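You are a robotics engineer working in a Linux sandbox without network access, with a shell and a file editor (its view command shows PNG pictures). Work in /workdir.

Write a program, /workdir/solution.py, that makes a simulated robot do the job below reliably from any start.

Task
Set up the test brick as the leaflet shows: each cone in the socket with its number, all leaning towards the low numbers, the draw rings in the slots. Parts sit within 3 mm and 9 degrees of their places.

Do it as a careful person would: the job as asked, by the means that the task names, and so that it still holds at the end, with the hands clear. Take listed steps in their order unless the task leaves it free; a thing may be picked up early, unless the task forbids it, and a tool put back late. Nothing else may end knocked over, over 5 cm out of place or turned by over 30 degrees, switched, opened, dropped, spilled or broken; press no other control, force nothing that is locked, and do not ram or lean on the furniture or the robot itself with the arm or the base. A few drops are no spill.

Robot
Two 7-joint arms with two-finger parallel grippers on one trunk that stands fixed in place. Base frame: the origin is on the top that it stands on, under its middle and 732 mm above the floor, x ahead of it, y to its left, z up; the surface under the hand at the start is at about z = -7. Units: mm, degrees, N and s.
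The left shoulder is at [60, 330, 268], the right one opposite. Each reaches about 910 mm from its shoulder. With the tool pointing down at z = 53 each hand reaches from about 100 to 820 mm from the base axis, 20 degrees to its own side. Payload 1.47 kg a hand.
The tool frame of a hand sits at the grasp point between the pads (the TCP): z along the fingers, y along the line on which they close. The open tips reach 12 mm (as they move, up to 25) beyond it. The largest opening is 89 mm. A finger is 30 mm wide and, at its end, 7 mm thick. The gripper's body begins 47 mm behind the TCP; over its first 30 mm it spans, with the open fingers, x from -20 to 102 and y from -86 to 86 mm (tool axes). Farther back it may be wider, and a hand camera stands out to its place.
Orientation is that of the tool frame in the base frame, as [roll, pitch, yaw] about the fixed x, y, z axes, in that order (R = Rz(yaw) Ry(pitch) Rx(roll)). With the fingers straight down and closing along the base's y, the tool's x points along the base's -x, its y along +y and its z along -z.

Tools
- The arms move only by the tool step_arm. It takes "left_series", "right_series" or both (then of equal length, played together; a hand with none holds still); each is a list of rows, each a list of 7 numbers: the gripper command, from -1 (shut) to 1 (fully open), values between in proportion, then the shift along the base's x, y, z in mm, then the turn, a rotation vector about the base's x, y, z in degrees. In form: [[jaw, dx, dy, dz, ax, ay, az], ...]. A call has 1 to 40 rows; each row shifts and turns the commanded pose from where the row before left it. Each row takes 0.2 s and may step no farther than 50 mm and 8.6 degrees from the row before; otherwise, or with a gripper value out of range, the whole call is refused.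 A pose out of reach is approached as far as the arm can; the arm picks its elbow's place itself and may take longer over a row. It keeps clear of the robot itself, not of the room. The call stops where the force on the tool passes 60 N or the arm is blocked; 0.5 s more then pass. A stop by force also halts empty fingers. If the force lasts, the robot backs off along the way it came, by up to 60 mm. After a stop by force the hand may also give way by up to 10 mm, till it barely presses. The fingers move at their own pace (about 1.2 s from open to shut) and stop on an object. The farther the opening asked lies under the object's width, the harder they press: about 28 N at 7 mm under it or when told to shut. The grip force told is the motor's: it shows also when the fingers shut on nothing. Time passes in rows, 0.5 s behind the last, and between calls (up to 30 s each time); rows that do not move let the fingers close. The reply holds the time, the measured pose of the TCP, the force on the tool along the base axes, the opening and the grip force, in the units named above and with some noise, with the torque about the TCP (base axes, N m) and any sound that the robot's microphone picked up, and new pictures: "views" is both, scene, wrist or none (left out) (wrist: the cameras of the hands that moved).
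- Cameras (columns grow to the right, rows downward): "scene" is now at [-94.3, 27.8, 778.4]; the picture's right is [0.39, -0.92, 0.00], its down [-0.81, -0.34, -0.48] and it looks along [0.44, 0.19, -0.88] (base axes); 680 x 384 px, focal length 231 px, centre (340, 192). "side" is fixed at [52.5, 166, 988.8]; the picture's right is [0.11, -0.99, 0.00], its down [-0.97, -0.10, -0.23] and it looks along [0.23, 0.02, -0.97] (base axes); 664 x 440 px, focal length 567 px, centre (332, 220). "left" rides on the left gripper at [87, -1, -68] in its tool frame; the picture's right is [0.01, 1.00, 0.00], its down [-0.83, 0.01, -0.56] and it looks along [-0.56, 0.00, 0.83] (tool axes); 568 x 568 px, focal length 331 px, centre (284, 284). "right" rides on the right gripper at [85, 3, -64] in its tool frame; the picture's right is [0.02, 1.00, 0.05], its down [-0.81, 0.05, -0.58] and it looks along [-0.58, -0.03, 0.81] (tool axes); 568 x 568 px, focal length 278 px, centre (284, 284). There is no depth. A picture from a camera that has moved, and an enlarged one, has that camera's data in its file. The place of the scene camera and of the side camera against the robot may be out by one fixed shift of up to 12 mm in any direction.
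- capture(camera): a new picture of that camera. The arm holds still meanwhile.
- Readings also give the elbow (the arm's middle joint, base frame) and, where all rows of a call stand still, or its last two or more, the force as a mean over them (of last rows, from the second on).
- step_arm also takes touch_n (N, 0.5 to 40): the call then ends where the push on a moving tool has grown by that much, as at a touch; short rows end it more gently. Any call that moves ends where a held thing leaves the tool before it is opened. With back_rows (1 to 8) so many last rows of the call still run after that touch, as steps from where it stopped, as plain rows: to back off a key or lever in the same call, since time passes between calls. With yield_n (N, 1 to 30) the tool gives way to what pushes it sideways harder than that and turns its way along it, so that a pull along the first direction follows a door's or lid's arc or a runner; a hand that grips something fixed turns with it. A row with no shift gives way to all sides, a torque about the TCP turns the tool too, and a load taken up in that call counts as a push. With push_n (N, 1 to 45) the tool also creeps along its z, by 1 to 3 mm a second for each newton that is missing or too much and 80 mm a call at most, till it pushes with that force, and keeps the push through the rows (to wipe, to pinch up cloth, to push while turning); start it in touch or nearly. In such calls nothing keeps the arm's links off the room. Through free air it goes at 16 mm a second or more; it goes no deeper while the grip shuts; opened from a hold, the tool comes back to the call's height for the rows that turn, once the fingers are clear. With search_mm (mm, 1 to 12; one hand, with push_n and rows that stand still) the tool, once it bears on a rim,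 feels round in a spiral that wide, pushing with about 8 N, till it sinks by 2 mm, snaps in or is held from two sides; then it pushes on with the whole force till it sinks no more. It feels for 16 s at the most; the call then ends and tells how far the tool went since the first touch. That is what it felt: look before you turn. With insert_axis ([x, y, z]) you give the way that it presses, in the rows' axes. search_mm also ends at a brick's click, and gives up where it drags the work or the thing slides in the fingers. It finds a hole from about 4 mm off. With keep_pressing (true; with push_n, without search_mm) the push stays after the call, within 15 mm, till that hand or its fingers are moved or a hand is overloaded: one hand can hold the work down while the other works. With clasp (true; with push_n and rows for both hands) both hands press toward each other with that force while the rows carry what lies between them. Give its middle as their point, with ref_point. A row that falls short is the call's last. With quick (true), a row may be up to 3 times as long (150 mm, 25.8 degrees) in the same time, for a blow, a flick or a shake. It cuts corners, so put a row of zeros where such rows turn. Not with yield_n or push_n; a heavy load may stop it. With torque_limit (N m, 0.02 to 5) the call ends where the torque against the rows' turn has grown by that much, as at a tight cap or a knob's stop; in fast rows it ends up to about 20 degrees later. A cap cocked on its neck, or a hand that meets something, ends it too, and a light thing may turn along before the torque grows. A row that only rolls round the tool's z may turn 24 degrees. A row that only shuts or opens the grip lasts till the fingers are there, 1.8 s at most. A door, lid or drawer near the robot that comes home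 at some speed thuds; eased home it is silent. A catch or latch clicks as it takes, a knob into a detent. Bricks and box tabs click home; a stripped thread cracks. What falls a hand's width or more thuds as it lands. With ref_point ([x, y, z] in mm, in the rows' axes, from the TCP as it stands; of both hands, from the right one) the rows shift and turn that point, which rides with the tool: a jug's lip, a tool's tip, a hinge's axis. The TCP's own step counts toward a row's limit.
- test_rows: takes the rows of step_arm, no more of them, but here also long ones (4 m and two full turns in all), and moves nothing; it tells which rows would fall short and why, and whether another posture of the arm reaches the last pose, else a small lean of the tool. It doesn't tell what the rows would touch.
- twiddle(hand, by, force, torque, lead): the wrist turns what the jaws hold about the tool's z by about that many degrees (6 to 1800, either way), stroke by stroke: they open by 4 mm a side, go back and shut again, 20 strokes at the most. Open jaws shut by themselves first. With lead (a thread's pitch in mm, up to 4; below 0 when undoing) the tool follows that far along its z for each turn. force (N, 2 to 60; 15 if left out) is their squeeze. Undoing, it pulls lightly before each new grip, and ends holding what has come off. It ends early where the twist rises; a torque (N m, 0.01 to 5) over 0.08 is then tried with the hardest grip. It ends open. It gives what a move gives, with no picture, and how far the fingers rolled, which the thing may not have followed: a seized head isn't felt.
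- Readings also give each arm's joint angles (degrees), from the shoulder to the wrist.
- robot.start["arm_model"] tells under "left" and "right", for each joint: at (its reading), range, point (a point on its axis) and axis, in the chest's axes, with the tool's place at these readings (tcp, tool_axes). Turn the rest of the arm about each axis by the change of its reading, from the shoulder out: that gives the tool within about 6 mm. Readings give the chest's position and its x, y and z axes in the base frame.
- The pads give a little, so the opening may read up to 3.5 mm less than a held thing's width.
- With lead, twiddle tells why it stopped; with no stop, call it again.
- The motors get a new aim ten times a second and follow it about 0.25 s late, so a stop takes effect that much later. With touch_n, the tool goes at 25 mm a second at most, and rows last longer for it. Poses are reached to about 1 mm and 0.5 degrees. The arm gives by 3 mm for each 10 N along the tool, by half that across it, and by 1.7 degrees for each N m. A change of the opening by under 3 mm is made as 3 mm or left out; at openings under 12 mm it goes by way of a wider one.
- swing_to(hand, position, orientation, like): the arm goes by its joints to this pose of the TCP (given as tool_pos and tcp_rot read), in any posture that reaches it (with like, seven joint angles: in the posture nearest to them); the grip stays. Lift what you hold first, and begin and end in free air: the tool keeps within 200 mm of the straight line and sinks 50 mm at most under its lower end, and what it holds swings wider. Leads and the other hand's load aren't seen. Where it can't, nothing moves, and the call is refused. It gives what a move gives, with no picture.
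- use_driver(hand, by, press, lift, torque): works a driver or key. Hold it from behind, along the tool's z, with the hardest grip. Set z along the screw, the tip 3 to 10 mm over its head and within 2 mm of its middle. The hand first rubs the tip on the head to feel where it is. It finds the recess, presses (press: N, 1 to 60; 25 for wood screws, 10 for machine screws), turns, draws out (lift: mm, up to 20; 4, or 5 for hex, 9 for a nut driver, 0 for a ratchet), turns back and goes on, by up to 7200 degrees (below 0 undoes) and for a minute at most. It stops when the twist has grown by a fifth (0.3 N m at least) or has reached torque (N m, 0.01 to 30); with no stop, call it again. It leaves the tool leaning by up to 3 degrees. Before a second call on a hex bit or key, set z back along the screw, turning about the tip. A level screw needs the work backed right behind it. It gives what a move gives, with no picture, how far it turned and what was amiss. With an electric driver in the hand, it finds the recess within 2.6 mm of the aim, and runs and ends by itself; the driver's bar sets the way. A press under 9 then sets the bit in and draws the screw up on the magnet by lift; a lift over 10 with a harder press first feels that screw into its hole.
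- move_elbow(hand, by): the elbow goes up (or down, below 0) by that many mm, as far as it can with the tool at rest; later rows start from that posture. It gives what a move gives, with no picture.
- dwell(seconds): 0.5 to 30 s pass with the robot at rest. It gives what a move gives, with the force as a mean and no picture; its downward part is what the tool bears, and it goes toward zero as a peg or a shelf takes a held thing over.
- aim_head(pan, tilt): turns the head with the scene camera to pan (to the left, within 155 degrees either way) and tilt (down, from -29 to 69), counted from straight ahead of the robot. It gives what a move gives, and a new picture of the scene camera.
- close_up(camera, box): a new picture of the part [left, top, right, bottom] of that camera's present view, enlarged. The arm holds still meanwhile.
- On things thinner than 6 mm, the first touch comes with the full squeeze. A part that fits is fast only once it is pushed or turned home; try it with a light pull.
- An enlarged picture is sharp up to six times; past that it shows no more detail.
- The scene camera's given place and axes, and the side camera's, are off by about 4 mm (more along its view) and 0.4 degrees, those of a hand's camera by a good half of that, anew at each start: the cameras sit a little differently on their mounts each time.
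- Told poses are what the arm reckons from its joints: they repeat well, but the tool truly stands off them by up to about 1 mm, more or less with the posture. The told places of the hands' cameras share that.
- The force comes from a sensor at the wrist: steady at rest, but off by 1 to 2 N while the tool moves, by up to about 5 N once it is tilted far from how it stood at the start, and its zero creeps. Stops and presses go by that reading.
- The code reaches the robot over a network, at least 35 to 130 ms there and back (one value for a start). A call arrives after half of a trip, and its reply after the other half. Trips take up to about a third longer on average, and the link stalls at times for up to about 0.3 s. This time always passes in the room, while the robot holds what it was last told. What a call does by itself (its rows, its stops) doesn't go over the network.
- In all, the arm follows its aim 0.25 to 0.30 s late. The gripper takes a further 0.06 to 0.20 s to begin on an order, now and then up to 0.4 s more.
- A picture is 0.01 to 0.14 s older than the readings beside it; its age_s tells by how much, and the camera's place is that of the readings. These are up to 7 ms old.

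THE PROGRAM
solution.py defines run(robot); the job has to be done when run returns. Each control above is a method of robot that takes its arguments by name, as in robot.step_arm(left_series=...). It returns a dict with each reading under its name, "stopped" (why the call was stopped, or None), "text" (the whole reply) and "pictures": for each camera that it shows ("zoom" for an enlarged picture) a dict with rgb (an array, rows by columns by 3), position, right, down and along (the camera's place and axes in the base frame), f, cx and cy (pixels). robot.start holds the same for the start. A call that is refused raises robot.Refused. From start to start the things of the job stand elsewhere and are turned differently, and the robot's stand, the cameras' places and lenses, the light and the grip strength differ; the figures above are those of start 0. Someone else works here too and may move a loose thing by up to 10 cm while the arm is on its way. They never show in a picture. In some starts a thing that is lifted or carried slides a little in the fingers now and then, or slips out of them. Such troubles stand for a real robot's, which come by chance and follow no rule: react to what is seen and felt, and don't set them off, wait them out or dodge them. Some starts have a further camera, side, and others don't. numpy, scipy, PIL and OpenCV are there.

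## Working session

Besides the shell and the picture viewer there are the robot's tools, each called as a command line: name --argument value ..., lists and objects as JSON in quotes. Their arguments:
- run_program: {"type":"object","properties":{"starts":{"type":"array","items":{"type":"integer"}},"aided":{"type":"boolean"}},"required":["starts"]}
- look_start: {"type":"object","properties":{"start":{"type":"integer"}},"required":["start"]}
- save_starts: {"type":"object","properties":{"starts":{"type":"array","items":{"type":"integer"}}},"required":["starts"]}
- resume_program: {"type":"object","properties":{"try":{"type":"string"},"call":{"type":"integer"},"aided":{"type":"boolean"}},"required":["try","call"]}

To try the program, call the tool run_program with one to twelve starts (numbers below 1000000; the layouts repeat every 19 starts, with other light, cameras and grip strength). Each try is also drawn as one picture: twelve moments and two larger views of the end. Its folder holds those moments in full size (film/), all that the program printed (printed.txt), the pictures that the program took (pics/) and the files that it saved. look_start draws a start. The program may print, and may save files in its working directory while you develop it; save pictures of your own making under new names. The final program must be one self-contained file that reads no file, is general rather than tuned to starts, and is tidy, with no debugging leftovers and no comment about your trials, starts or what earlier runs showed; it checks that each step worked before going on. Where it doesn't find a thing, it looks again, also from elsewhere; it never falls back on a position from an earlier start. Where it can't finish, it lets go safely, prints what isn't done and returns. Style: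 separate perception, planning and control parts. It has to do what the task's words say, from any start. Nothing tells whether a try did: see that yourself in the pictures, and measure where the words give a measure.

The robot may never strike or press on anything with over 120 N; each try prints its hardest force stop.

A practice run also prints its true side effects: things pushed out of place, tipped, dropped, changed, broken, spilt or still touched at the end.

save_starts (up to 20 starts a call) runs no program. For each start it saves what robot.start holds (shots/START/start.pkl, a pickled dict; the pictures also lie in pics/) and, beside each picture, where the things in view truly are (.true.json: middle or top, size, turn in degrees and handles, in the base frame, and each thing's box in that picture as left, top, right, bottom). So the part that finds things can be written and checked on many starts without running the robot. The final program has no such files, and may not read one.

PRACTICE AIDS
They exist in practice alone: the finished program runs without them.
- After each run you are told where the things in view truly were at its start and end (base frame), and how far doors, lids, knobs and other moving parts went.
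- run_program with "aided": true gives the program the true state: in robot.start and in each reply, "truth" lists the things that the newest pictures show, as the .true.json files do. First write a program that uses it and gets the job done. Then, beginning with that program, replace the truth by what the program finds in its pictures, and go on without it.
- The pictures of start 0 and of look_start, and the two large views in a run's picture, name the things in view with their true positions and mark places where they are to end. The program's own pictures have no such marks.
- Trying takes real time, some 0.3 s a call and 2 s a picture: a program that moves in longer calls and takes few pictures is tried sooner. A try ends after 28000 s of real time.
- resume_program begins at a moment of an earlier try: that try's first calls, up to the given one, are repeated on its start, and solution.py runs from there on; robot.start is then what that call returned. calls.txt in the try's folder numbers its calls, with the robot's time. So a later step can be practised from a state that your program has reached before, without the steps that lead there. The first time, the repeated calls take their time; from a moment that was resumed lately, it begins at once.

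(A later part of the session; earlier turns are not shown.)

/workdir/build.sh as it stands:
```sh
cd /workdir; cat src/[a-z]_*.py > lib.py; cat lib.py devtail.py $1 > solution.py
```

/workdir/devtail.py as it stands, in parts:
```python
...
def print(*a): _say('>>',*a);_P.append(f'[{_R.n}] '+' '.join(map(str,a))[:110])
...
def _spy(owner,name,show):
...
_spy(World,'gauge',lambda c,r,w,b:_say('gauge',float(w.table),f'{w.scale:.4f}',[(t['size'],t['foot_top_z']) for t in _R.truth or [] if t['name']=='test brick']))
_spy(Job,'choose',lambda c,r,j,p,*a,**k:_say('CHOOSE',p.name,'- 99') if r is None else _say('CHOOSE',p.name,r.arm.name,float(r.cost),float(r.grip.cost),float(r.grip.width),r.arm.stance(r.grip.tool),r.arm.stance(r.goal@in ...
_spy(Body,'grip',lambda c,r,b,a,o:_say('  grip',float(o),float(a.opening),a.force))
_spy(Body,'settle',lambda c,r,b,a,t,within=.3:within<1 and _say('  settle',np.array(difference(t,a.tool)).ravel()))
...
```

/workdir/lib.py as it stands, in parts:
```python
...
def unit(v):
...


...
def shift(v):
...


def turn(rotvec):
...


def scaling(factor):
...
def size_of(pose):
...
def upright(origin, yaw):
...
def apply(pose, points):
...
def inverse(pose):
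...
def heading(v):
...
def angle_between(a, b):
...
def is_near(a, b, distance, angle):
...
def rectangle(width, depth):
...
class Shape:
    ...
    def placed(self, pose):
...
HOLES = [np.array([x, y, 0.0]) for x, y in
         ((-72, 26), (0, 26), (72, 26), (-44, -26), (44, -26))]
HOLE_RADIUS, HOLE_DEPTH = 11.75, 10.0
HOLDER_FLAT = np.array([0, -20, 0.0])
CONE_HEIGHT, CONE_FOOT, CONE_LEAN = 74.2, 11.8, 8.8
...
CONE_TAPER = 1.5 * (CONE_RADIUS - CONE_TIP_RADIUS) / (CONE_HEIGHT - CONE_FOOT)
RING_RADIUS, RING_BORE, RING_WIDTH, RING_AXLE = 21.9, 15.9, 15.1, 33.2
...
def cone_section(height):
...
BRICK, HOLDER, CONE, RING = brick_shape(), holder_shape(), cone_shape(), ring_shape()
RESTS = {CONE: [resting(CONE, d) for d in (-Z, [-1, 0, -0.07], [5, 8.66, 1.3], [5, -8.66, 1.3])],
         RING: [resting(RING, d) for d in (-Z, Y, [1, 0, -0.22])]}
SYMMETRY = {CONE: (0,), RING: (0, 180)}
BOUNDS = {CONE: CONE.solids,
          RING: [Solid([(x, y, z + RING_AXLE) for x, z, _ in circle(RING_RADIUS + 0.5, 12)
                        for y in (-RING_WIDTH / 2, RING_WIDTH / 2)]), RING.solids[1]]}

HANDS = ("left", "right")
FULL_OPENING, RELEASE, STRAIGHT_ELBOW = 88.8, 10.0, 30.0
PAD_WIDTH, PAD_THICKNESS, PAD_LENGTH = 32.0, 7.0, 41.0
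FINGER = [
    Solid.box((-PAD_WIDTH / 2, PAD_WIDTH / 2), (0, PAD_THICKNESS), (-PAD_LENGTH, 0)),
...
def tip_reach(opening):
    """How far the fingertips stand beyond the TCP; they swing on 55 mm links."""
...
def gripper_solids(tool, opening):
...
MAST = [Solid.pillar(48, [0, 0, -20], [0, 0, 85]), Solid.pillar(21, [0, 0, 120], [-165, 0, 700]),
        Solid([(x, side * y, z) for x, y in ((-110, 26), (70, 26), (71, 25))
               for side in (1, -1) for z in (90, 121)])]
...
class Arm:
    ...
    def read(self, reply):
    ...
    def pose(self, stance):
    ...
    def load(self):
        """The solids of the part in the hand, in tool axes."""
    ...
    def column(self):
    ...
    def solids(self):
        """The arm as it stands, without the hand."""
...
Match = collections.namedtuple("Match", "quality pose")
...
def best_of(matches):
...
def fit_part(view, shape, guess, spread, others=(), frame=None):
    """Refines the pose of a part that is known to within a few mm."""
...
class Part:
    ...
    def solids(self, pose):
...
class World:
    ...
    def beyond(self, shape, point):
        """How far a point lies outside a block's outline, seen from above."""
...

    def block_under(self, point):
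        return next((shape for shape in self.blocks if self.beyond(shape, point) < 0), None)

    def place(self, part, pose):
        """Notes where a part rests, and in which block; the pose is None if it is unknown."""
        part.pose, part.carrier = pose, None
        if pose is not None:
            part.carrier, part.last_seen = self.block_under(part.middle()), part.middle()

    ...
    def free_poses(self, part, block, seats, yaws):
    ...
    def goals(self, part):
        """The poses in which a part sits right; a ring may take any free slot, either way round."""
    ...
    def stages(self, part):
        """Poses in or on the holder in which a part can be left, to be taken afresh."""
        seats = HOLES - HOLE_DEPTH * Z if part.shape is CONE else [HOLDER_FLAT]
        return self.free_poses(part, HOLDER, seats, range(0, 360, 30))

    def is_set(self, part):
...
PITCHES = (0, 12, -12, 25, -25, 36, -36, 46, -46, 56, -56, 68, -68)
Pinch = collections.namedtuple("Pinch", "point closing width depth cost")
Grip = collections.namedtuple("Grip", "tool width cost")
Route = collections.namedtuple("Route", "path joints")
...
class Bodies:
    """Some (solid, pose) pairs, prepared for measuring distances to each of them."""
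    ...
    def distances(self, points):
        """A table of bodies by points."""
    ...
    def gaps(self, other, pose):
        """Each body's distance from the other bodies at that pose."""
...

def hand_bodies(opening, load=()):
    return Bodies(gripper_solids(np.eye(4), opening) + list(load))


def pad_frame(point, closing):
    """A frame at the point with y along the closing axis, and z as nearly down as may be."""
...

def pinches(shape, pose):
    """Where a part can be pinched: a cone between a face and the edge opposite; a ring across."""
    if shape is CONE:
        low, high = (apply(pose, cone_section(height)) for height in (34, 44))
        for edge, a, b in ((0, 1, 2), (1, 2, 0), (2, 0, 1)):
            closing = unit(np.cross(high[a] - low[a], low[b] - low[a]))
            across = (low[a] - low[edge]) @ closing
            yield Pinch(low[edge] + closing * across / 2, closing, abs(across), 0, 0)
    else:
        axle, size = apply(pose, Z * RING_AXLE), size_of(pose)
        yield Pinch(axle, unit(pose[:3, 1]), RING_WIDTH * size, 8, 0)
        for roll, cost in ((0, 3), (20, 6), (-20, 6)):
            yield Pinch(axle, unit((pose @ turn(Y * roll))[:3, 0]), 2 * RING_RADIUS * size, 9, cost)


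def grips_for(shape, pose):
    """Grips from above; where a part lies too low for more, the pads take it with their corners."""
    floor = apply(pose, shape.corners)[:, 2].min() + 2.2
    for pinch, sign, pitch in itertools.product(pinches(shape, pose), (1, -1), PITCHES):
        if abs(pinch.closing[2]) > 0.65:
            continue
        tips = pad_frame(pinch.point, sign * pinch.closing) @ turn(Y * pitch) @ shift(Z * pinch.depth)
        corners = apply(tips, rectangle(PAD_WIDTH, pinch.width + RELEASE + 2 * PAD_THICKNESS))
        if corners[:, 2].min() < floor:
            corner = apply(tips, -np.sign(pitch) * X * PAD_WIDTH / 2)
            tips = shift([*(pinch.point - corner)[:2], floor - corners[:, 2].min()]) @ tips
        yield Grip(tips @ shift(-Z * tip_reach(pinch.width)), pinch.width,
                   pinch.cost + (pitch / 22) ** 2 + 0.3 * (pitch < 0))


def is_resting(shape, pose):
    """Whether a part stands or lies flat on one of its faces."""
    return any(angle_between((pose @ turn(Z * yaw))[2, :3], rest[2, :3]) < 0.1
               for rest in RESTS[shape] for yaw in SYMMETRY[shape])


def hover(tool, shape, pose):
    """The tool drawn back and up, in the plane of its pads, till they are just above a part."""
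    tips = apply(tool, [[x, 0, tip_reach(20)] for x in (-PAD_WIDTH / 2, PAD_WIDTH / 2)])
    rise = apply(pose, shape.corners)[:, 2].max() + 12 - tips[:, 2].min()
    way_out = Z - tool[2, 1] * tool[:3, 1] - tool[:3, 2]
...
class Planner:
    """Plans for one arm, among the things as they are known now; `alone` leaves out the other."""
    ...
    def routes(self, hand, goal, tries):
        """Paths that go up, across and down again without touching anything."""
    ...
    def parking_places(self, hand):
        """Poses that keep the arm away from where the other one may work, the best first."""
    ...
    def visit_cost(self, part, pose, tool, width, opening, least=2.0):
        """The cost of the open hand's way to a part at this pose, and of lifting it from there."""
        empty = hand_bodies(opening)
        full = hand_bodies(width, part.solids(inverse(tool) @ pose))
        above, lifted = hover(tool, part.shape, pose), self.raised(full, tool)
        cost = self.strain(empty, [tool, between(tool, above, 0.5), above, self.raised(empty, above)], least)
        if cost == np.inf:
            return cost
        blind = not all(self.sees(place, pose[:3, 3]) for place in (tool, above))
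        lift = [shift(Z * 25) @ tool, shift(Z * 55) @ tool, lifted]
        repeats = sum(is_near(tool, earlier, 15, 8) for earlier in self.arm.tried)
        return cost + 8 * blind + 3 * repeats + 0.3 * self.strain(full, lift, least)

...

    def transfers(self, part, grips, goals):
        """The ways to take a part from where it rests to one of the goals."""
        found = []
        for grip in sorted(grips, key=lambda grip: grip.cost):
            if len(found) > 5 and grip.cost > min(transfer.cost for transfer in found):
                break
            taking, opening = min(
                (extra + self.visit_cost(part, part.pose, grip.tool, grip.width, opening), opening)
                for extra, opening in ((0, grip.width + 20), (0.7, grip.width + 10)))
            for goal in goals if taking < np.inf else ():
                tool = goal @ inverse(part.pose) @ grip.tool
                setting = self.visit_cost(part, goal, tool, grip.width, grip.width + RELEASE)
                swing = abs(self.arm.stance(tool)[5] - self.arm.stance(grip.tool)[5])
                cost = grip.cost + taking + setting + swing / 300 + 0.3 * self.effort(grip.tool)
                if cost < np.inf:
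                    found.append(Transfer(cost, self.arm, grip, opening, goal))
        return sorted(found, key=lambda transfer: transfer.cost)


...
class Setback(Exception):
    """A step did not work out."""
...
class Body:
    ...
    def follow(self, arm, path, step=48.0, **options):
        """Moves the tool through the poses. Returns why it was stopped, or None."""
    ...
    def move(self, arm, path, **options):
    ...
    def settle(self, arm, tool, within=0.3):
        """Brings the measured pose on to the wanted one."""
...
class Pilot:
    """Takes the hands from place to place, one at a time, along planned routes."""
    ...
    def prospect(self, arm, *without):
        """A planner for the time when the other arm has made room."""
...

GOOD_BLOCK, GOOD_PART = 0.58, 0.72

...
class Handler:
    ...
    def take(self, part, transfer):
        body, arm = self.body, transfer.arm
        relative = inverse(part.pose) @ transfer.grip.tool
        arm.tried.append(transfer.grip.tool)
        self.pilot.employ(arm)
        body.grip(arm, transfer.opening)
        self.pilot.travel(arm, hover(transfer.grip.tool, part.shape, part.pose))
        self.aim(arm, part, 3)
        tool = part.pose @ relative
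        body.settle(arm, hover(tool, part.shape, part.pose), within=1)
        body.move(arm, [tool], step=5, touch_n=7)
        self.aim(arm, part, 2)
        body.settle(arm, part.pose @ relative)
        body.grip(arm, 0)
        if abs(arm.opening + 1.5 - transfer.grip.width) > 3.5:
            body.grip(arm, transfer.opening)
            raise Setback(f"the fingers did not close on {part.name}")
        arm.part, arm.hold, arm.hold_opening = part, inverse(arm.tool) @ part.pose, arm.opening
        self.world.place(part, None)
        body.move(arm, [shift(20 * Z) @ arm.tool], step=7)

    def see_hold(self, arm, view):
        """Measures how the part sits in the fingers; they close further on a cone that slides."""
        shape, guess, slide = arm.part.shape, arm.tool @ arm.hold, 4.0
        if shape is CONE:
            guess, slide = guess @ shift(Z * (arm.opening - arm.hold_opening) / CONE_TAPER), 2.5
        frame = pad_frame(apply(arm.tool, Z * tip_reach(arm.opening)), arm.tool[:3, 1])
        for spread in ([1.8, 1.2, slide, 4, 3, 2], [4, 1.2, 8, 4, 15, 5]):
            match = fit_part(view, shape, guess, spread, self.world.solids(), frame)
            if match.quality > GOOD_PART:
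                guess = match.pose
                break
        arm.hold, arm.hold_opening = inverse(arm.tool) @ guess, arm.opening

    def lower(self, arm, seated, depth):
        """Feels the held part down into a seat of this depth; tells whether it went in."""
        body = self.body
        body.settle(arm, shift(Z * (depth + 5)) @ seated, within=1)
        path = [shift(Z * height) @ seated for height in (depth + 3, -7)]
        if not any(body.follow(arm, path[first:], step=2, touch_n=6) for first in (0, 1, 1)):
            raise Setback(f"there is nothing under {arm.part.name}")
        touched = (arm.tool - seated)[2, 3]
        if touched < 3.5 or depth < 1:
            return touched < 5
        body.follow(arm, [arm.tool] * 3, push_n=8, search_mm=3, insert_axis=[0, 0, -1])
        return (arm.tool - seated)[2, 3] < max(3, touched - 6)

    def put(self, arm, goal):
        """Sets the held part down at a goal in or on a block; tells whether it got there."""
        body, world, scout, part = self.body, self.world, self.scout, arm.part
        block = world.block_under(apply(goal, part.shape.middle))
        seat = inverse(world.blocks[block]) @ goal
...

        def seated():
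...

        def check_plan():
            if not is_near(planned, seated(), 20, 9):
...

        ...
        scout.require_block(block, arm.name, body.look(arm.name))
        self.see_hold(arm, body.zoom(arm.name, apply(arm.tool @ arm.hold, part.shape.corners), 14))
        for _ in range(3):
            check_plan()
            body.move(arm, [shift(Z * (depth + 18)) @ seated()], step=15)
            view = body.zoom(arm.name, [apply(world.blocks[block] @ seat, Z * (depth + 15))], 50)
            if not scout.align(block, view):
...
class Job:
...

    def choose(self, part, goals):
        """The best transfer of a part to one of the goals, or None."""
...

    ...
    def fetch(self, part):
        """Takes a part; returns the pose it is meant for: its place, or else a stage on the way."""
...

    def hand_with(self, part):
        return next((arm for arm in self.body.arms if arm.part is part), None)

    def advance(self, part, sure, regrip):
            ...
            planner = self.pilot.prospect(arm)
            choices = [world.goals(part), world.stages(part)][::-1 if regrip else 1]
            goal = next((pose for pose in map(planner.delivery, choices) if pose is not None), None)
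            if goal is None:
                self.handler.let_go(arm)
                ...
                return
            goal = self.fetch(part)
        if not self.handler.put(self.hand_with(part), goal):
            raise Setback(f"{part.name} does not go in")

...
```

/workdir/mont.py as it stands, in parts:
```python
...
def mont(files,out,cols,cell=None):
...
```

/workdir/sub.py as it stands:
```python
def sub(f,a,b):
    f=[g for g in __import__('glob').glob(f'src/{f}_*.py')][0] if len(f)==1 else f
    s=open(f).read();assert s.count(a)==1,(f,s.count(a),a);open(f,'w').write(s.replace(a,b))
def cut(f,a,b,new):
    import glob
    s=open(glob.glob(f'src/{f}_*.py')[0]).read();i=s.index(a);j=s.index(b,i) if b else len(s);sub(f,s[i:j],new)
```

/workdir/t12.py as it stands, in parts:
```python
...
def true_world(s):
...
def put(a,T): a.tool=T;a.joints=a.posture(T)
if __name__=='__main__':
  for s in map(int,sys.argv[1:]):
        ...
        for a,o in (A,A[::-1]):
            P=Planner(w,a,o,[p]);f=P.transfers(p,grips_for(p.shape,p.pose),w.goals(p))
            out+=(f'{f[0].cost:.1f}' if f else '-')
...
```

```bash
cd /workdir && export OMP_NUM_THREADS=1 && python - <<'E'
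from sub import *
sub('b','''SYMMETRY = {CONE: (0,), RING: (0, 180)}
''','''SYMMETRY = {CONE: (0,), RING: (0, 180)}
# Frames on the blocks' edges, away from the holes, with x pointing outwards.
BRINKS = {block: [turn(Z * side) @ shift([block.corners.max(0)[side % 180 // 90], along, 0])
                  for side, along in places]
          for block, places in (
              (HOLDER, ((0, -20), (90, -36), (90, 36), (180, 20), (270, -78), (270, 0), (270, 78))),
              (BRICK, ((0, -5), (180, 5), (270, -100), (270, -35), (270, 35), (270, 100))))}
CONE_BED = 32.0  # A lying cone that rests with so much of its length does not tip.
''')
sub('e','''    def block_under(self, point):
        return next((shape for shape in self.blocks if self.beyond(shape, point) < 0), None)
''','''    def block_under(self, part, pose):
        centre = apply(pose, part.shape.corners.mean(0))
        return next((shape for shape in self.blocks if self.beyond(shape, centre) < 0), None)
''')
sub('e','self.block_under(part.middle()), part.middle()','self.block_under(part, pose), part.middle()')
sub('h','world.block_under(apply(goal, part.shape.middle))','world.block_under(part, goal)')
sub('e','''        """Poses in or on the holder in which a part can be left, to be taken afresh."""
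        seats = HOLES - HOLE_DEPTH * Z if part.shape is CONE else [HOLDER_FLAT]
        return self.free_poses(part, HOLDER, seats, range(0, 360, 30))
''','''        """Poses in or on the holder in which a part can be left standing, to be taken afresh."""
        seats = HOLES - HOLE_DEPTH * Z if part.shape is CONE else [HOLDER_FLAT]
        return self.free_poses(part, HOLDER, seats, range(0, 360, 30))

    def perches(self, part, pose):
        """Poses on the blocks for a part that lies; a cone's tip juts out, to be gripped."""
        rests = [rest @ turn(Z * yaw) for rest in RESTS[part.shape][1:] for yaw in SYMMETRY[part.shape]]
        rest = min(rests, key=lambda rest: angle_between(rest[2, :3], pose[2, :3]))
        if part.shape is RING:
            rest = shift(apply(rest, RING.middle) * [-1, -1, 0]) @ rest
            return [stage @ rest for stage in self.stages(part)]
        rest = upright(-CONE_BED * X, -heading(rest[:3, 2])) @ rest
        return [self.blocks[block] @ brink @ rest for block in BRINKS for brink in BRINKS[block]]
''')
cut('f','def pinches','def is_resting','''def pinches(shape, pose):
    """Where a part can be pinched: a cone between a face and the edge opposite; a ring across."""
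    if shape is CONE:
        for (height, cost), edge in itertools.product(((39, 0), (48, 4)), range(3)):
            low, high = (np.roll(apply(pose, cone_section(height + up)), edge, 0) for up in (-5, 5))
            closing = unit(np.cross(high[1] - low[1], low[2] - low[1]))
            across = (low[1] - low[0]) @ closing
            yield Pinch(low[0] + closing * across / 2, closing, abs(across), 0, cost)
    else:
        axle, size = apply(pose, Z * RING_AXLE), size_of(pose)
        yield Pinch(axle, unit(pose[:3, 1]), RING_WIDTH * size, 8, 0)
        for roll, cost in ((0, 3), (20, 6), (-20, 6)):
            yield Pinch(axle, unit((pose @ turn(Y * roll))[:3, 0]), 2 * RING_RADIUS * size, 9, cost)
        yield Pinch(apply(pose, RING.middle), unit(pose[:3, 2]), (RING_AXLE + RING_RADIUS) * size, 9, 6)


def grips_for(shape, pose):
    """Grips from above.

    Where a ring lies too low for more, the pads take it with their corners. A cone that lies
    flat offers only its two ends, to fingers that graze what it lies on.
    """
    outline = apply(pose, shape.corners)
    floor = outline[:, 2].min() + 2.2
    for pinch, sign, pitch in itertools.product(pinches(shape, pose), (1, -1), PITCHES):
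        if abs(pinch.closing[2]) > 0.65:
            continue
        tips = pad_frame(pinch.point, sign * pinch.closing) @ turn(Y * pitch) @ shift(Z * pinch.depth)
        corners = apply(tips, rectangle(PAD_WIDTH, pinch.width + RELEASE + 2 * PAD_THICKNESS))
        if shape is RING and corners[:, 2].min() < floor:
            corner = apply(tips, -np.sign(pitch) * X * PAD_WIDTH / 2)
            tips = shift([*(pinch.point - corner)[:2], floor - corners[:, 2].min()]) @ tips
        yield Grip(tips @ shift(-Z * tip_reach(pinch.width)), pinch.width,
                   pinch.cost + (pitch / 22) ** 2 + 0.3 * (pitch < 0))
    if shape is CONE and abs(pose[2, 2]) < 0.35:
        axis, tip = unit(pose[:3, 2] * [1, 1, 0]), apply(pose, cone_section(CONE_HEIGHT))
        width = np.ptp(outline @ axis)
        middle = [*(tip.mean(0) - axis * width / 2)[:2], tip[:, 2].min() + 0.5]
        for sign, aside in itertools.product((1, -1), (0, 9, -9)):
            tool = pad_frame(middle, sign * axis) @ shift([aside, 0, -tip_reach(width)])
            yield Grip(tool, width, 8 + abs(aside) / 9, grazing=middle[2] < floor)


''')
sub('f','"Grip", "tool width cost")','"Grip", "tool width cost grazing", defaults=[False])')
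sub('f','''    def transfers(self, part, grips, goals):
        """The ways to take a part from where it rests to one of the goals."""
        found = []
        for grip in sorted(grips, key=lambda grip: grip.cost):''','''    def transfers(self, part, pose, goals):
        """The ways to take a part that rests at this pose to one of the goals, the best first."""
        found = []
        for grip in sorted(grips_for(part.shape, pose), key=lambda grip: grip.cost):''')
sub('f','''            taking, opening = min(
                (extra + self.visit_cost(part, part.pose, grip.tool, grip.width, opening), opening)
                for extra, opening in ((0, grip.width + 20), (0.7, grip.width + 10)))''','''            openings = np.minimum([grip.width + 20, grip.width + 10], FULL_OPENING)
            taking, opening = min(
                (extra + self.visit_cost(part, pose, grip.tool, grip.width, opening), opening)
                for extra, opening in zip((0, 0.7), openings))''')
sub('f','tool = goal @ inverse(part.pose) @ grip.tool','tool = goal @ inverse(pose) @ grip.tool')
sub('f','''def hand_bodies(opening, load=()):
    return Bodies(gripper_solids(np.eye(4), opening) + list(load))''','''def hand_bodies(opening, load=()):
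    return Bodies(gripper_solids(np.eye(4), min(opening, FULL_OPENING)) + list(load))''')
cut('h','    def choose(self','    def hand_with','''    def choose(self, part, pose, goals):
        """The transfers of a part from this pose to one of the goals, the best first."""
        options = []
        for extra, arm in zip((0, 4), self.pilot.arms):
            found = self.pilot.prospect(arm, part).transfers(part, pose, goals)
            options += [transfer._replace(cost=transfer.cost + extra) for transfer in found]
            if options and options[0].cost < 7:
                break
        return sorted(options, key=lambda transfer: transfer.cost)

    def plan(self, part):
        """The next transfer of a part: to its place, or else to where it can be gripped better."""
        world = self.world

        def standing_up(pose):
            return (self.choose(part, pose, world.goals(part))
                    or self.choose(part, pose, world.stages(part)))[:1]

        options = standing_up(part.pose)
        for perch in [] if options else world.perches(part, part.pose):
            for first in self.choose(part, part.pose, [perch])[:1]:
                options += [first._replace(cost=first.cost + then.cost) for then in standing_up(perch)]
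        if not options:
            raise Setback(f"there is no way to take {part.name}")
        return min(options, key=lambda transfer: transfer.cost)

    def difficulty(self, part):
        options = [] if part.pose is None else self.choose(part, part.pose, self.world.goals(part))
        return options[0].cost if options else 0.0

''')
sub('h','''            goal = self.fetch(part)
''','''            transfer = self.plan(part)
            self.handler.take(part, transfer)
            goal = transfer.goal
''')
sub('h','''[::-1 if regrip else 1]
''','''[::-1 if regrip else 1]
            choices.append(world.perches(part, arm.tool @ arm.hold))
''')
sub('h','''        body.settle(arm, part.pose @ relative)
        body.grip(arm, 0)''','''        body.settle(arm, part.pose @ relative)
        if transfer.grip.grazing and body.follow(arm, [shift(-12 * Z) @ arm.tool], step=1, touch_n=3):
            advance = tip_reach(transfer.grip.width) - tip_reach(arm.opening)
            body.settle(arm, shift(Z * (advance + 0.6)) @ arm.tool)
        body.grip(arm, transfer.grip.width - 9 if transfer.grip.grazing else 0)''')
cut('h','    def see_hold','    def lower','''    def see_hold(self, arm, view):
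        """Measures how the part sits in the fingers; they close further on a cone that slides."""
        shape, guess, slide, drops = arm.part.shape, arm.tool @ arm.hold, 4.0, (0, 8, 16, 24)
        if shape is CONE and arm.opening < CONE_HEIGHT / 2:
            guess = guess @ shift(Z * (arm.opening - arm.hold_opening) / CONE_TAPER)
            slide, drops = 2.5, (0,)
        frame = pad_frame(apply(arm.tool, Z * tip_reach(arm.opening)), arm.tool[:3, 1])
        others = self.world.solids()
        match = fit_part(view, shape, guess, [1.8, 1.2, slide, 4, 3, 2], others, frame)
        for drop in drops:
            if match.quality > CLEAR_PART:
                break
            slid = fit_part(view, shape, shift(drop * frame[:3, 2]) @ guess, [4, 1.2, 6, 4, 15, 5],
                            others, frame)
            match = best_of([match, Match(slid.quality - 0.04, slid.pose)])
        arm.hold = inverse(arm.tool) @ (match.pose if match.quality > GOOD_PART else guess)
        arm.hold_opening = arm.opening

''')
sub('h','GOOD_BLOCK, GOOD_PART = 0.58, 0.72','GOOD_BLOCK, GOOD_PART, CLEAR_PART = 0.58, 0.72, 0.9')
sub('h','''            return touched < 5
''','''            return touched < 5
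        if touched > depth + 2.5:
            arm.hold = inverse(arm.tool) @ shift(Z * (depth - touched)) @ arm.tool @ arm.hold
            return False
''')
sub('h','''part.shape.corners), 14))
        for _ in range(3):
            check_plan()
            body.move(arm, [shift(Z * (depth + 18)) @ seated()], step=15)
''','''part.shape.corners), 20))
        check_plan()
        body.move(arm, [shift(Z * (depth + 36)) @ seated()], step=15)
        for _ in range(3):
            body.move(arm, [shift(Z * (depth + 18)) @ seated()], step=5, touch_n=8)
''')
cut('devtail.py',"_spy(Job,'choose'","_spy(Body,'grip'","") if 0 else 0
s=open('devtail.py').read();i=s.index("_spy(Job,'choose'");j=s.index("_spy(Body,'grip'")
open('devtail.py','w').write(s[:i]+s[i:j].replace("'choose'","'plan'")+s[j:])
sub('t12.py','P.transfers(p,grips_for(p.shape,p.pose),w.goals(p))','P.transfers(p,p.pose,w.goals(p))')
E
sh build.sh; cat > t40.py <<'E'
from t12 import *
class Bd:
    def other(s,a): return s.arms[a is s.arms[0]]
def job(s):
    w=true_world(s);j=Job.__new__(Job);b=Bd();b.arms=w.arms;j.world=w;j.body=b;j.pilot=Pilot(b,w);A=j.pilot.arms
    for a,o in (A[::-1],A):
        P=Planner(w,a,o);h=hand_bodies(88)
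        for T in P.parking_places(h):
            if (r:=next(P.routes(h,T,4),None)): a.tool=T;a.joints=r.joints;break
    j.pilot.parked={A[1]};return j,w
if __name__=='__main__':
 for s in map(int,sys.argv[2:]):
    j,w=job(s);rng=np.random.default_rng(s+int(sys.argv[1]));out=f'{s:2d}'
    for p in w.parts:
        if p.pose is None: continue
        g=w.goals(p)[0];a=p.middle();obs=Bodies(w.solids(p)+[x.column() for x in w.arms]+[(m,np.eye(4)) for m in MAST])
        while 1:
            c=a+rng.uniform(0,.6)*(g[:3,3]-a)+rng.normal(size=3)*35;k=rng.integers(1,len(RESTS[p.shape]))
            P=turn(Z*rng.uniform(0,360))@scaling(w.scale)@RESTS[p.shape][k];P=shift((c-apply(P,p.shape.middle))*[1,1,0])@P
            bl=w.block_under(p,P);P[2,3]+=w.blocks[bl][2,3] if bl else w.table
            if obs.gaps(Bodies(p.shape.placed(np.eye(4))),P).min()>-.2: break
        w.place(p,P);t0=time.time()
        try:
            t=j.plan(p);kind='G' if any(is_near(t.goal,x,1,1) for x in w.goals(p)) else 'S' if t.goal[2,2]>.8 else 'P';r=f'{kind}{t.cost:.0f}'
        except Setback: r='XXX';pickle.dump(P,open(f'v/fail_{s}_{w.parts.index(p)}.pkl','wb'))
        out+=f" {p.name[0]}{k}{ {BRICK:'b',HOLDER:'h',None:''}[bl]}:{r}({time.time()-t0:.0f}s)";w.place(p,g)
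    print(out,flush=True)
E
(timeout 570 python t40.py 0 0 1 2 3 4 5 6 7 8 9 > a.txt 2>&1 & timeout 570 python t40.py 0 10 11 12 13 14 15 16 17 18 > b.txt 2>&1; wait; cat a.txt b.txt)
```

```text
/workdir/lib.py:1269: RuntimeWarning: divide by zero encountered in divide
  return shift(way_out * rise / way_out[2]) @ tool
/workdir/lib.py:1269: RuntimeWarning: invalid value encountered in divide
  return shift(way_out * rise / way_out[2]) @ tool
/workdir/lib.py:1269: RuntimeWarning: invalid value encountered in matmul
  return shift(way_out * rise / way_out[2]) @ tool
numpy/linalg/_linalg.py:2431: RuntimeWarning: invalid value encountered in det
  r = _umath_linalg.det(a, signature=signature)
Traceback (most recent call last):
  File "/workdir/t40.py", line 24, in <module>
    t=j.plan(p);kind='G' if any(is_near(t.goal,x,1,1) for x in w.goals(p)) else 'S' if t.goal[2,2]>.8 else 'P';r=f'{kind}{t.cost:.0f}'
  File "/workdir/lib.py", line 2026, in plan
    options += [first._replace(cost=first.cost + then.cost) for then in standing_up(perch)]
                                                                        ~~~~~~~~~~~^^^^^^^
  File "/workdir/lib.py", line 2020, in standing_up
    return (self.choose(part, pose, world.goals(part))
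            ~~~~~~~~~~~^^^^^^^^^^^^^^^^^^^^^^^^^^^^^^^
  File "/workdir/lib.py", line 2009, in choose
    found = self.pilot.prospect(arm, part).transfers(part, pose, goals)
  File "/workdir/lib.py", line 1453, in transfers
    setting = self.visit_cost(part, goal, tool, grip.width, grip.width + RELEASE)
  File "/workdir/lib.py", line 1426, in visit_cost
    cost = self.strain(empty, [tool, between(tool, above, 0.5), above, self.raised(empty, above)], least)
                                     ~~~~~~~^^^^^^^^^^^^^^^^^^
  File "/workdir/lib.py", line 101, in between
    return nudged(a, np.concatenate(difference(a, b)) * share)
                                    ~~~~~~~~~~^^^^^^
  File "/workdir/lib.py", line 87, in difference
    spin = Rotation.from_matrix(b[:3, :3] @ a[:3, :3].T).as_rotvec(degrees=True)
           ~~~~~~~~~~~~~~~~~~~~^^^^^^^^^^^^^^^^^^^^^^^^^
  File "scipy/spatial/transform/_rotation.pyx", line 1159, in scipy.spatial.transform._rotation.Rotation.from_matrix
numpy.linalg.LinAlgError: SVD did not converge
10 c3:P24(34s) c2:P34(33s) c1h:S10(8s) c3:XXX(17s) c1:XXX(17s) r2:G8(2s) r2:G6(1s) r1:S13(4s)
/workdir/lib.py:1269: RuntimeWarning: divide by zero encountered in divide
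  return shift(way_out * rise / way_out[2]) @ tool
/workdir/lib.py:1269: RuntimeWarning: invalid value encountered in divide
  return shift(way_out * rise / way_out[2]) @ tool
/workdir/lib.py:1269: RuntimeWarning: invalid value encountered in matmul
  return shift(way_out * rise / way_out[2]) @ tool
numpy/linalg/_linalg.py:2431: RuntimeWarning: invalid value encountered in det
  r = _umath_linalg.det(a, signature=signature)
Traceback (most recent call last):
  File "/workdir/t40.py", line 24, in <module>
    t=j.plan(p);kind='G' if any(is_near(t.goal,x,1,1) for x in w.goals(p)) else 'S' if t.goal[2,2]>.8 else 'P';r=f'{kind}{t.cost:.0f}'
  File "/workdir/lib.py", line 2026, in plan
    options += [first._replace(cost=first.cost + then.cost) for then in standing_up(perch)]
                                                                        ~~~~~~~~~~~^^^^^^^
  File "/workdir/lib.py", line 2020, in standing_up
    return (self.choose(part, pose, world.goals(part))
            ~~~~~~~~~~~^^^^^^^^^^^^^^^^^^^^^^^^^^^^^^^
  File "/workdir/lib.py", line 2009, in choose
    found = self.pilot.prospect(arm, part).transfers(part, pose, goals)
  File "/workdir/lib.py", line 1453, in transfers
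    setting = self.visit_cost(part, goal, tool, grip.width, grip.width + RELEASE)
  File "/workdir/lib.py", line 1426, in visit_cost
    cost = self.strain(empty, [tool, between(tool, above, 0.5), above, self.raised(empty, above)], least)
                                     ~~~~~~~^^^^^^^^^^^^^^^^^^
  File "/workdir/lib.py", line 101, in between
    return nudged(a, np.concatenate(difference(a, b)) * share)
                                    ~~~~~~~~~~^^^^^^
  File "/workdir/lib.py", line 87, in difference
    spin = Rotation.from_matrix(b[:3, :3] @ a[:3, :3].T).as_rotvec(degrees=True)
           ~~~~~~~~~~~~~~~~~~~~^^^^^^^^^^^^^^^^^^^^^^^^^
  File "scipy/spatial/transform/_rotation.pyx", line 1159, in scipy.spatial.transform._rotation.Rotation.from_matrix
numpy.linalg.LinAlgError: SVD did not converge
```

```bash
cd /workdir && export OMP_NUM_THREADS=1 && python - <<'E'
from sub import *
sub('f','''        empty = hand_bodies(opening)
        full =''','''        if angle_between(tool[:3, 2], -Z) > 82:
            return np.inf
        empty = hand_bodies(opening)
        if self.things.distances(apply(tool, empty.points)).min() < least:
            return np.inf
        full =''')
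cut('h','        options = standing_up(part.pose)','        if not options:','''        options = standing_up(part.pose)
        steps = [] if options else self.choose(part, part.pose, world.perches(part, part.pose))
        while steps and len(options) < 4:
            first = steps[0]
            options += [first._replace(cost=first.cost + then.cost) for then in standing_up(first.goal)]
            steps = [step for step in steps if step.goal is not first.goal]
''')
E
sh build.sh;(timeout 570 python t40.py 0 0 1 2 3 4 5 6 7 8 9 > a.txt 2>&1 & timeout 570 python t40.py 0 10 11 12 13 14 15 16 17 18 > b.txt 2>&1; wait; cat a.txt b.txt | cut -c1-200 | tail -30)
```

```text
 2 c2:P23(4s) c2h:P30(6s) c2h:G15(1s) c1:P25(6s) c2h:P27(10s) r2:G6(0s) r2:G12(1s) r1:XXX(1s)
 3 c1:P26(3s) c1:XXX(1s) c3h:P26(8s) c1h:G11(1s) c2:XXX(1s) r2b:P14(5s) r2:G6(1s) r1:P23(11s)
 4 c2:XXX(1s) c3:XXX(1s) c2:XXX(1s) c1h:XXX(1s) c1h:P22(7s) r1:P22(18s) r2:P11(5s) r2:G4(1s)
 5 c3:XXX(1s) c1h:P30(7s) c3h:XXX(1s) c3:P30(6s) c2:P37(11s) r1:P25(19s) r2:G6(0s) r1:P21(22s)
 6 c2b:P22(5s) c3:XXX(1s) c1:XXX(1s) c2:P26(10s) c2:P30(9s) r1:P21(33s) r2:G4(0s) r2:G5(1s)
 7 c1:XXX(1s) c1:XXX(1s) c2:XXX(1s) c2b:G21(1s) c3h:P26(6s) r2:P13(3s) r2:G5(1s) r2:G7(1s)
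 8 c3h:P27(9s) c2h:P25(9s) c2:P24(11s) c3h:P27(10s) c3h:P27(13s) r1:S17(2s) r2:G5(1s) r2:G5(0s)
 9 c3:P34(6s) c2:P29(9s) c3h:P27(7s) c3:P27(10s) c3h:P27(10s) r1:S12(1s) r2:S4(1s) r1:P25(17s)
10 c3:P24(5s) c2:P34(4s) c1h:S10(4s) c3:XXX(1s) c1:XXX(1s) r2:G8(1s) r2:G6(1s) r1:S13(2s)
11 c1h:XXX(1s) c3b:P28(8s) c1:XXX(1s) c1b:G13(0s) c1h:P28(8s) r1:S15(3s) r2:XXX(0s) r1:P19(20s)
12 c2h:XXX(1s) c2:P33(4s) c1b:G6(0s) c1h:G14(1s) c3:P34(9s) r2:G4(0s) r1:G24(1s) r1:S12(4s)
13 c1:P22(4s) c1:XXX(1s) c3:XXX(1s) c3h:P28(8s) c3:XXX(1s) r2:P23(8s) r1:P20(17s) r1:S18(2s)
14 c2:P31(6s) c3:XXX(1s) c2:P33(11s) c1:XXX(1s) c1h:G18(1s) r2:G8(1s) r2:G9(0s) r2:G12(1s)
15 c2b:P24(4s) c3:P27(7s) c3h:XXX(1s) c2h:P30(5s) c3h:P26(14s) r1b:S11(6s) r2b:P16(6s) r2:G4(0s)
16 c2h:P29(5s) c2:XXX(1s) c3h:P24(8s) c1:XXX(1s) c3:XXX(1s) r1:S20(2s) r1:S11(5s) r1:P23(19s)
Traceback (most recent call last):
  File "/workdir/t40.py", line 24, in <module>
    t=j.plan(p);kind='G' if any(is_near(t.goal,x,1,1) for x in w.goals(p)) else 'S' if t.goal[2,2]>.8 else 'P';r=f'{kind}{t.cost:.0f}'
  File "/workdir/lib.py", line 2027, in plan
    options = standing_up(part.pose)
  File "/workdir/lib.py", line 2025, in standing_up
    or self.choose(part, pose, world.stages(part)))[:1]
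                               ~~~~~~~~~~~~^^^^^^
  File "/workdir/lib.py", line 1124, in stages
    return self.free_poses(part, HOLDER, seats, range(0, 360, 30))
           ~~~~~~~~~~~~~~~^^^^^^^^^^^^^^^^^^^^^^^^^^^^^^^^^^^^^^^^
  File "/workdir/lib.py", line 1114, in free_poses
    poses = [self.blocks[block] @ upright(seat, yaw) for seat in seats for yaw in yaws]
             ~~~~~~~~~~~^^^^^^^
KeyError: <lib.Shape object at 0x7f7269335090>
```

```bash
cd /workdir && export OMP_NUM_THREADS=1 && cat > t41.py <<'E'
from t40 import *
ims=[]
for f in sorted(glob.glob('v/fail_*.pkl'))[:30]:
    s,k=map(int,f[7:-4].split('_'));w=true_world(s);P=pickle.load(open(f,'rb'))
    for p in w.parts[:k]:
        if p.pose is not None: w.place(p,w.goals(p)[0])
    p=w.parts[k];w.place(p,P);c=p.middle();im=np.full((260,260,3),255,np.uint8)
    for col,S in (((0,0,0),w.solids(p)+[a.column() for a in w.arms]+[(m,np.eye(4)) for m in MAST[::2]]),((255,0,0),p.solids(P))):
        for so,T in S: cv2.polylines(im,[cv2.convexHull(np.int32((apply(T,so.corners)-c)[:,:2]*[.7,-.7]+130))],True,col)
    cv2.putText(im,f[7:-4],(3,12),0,.5,(0,0,255));im[0]=im[:,0]=128;ims.append(im)
mont(ims,'v/a.png',6)
E
python t41.py
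```

```text
(no output)
```

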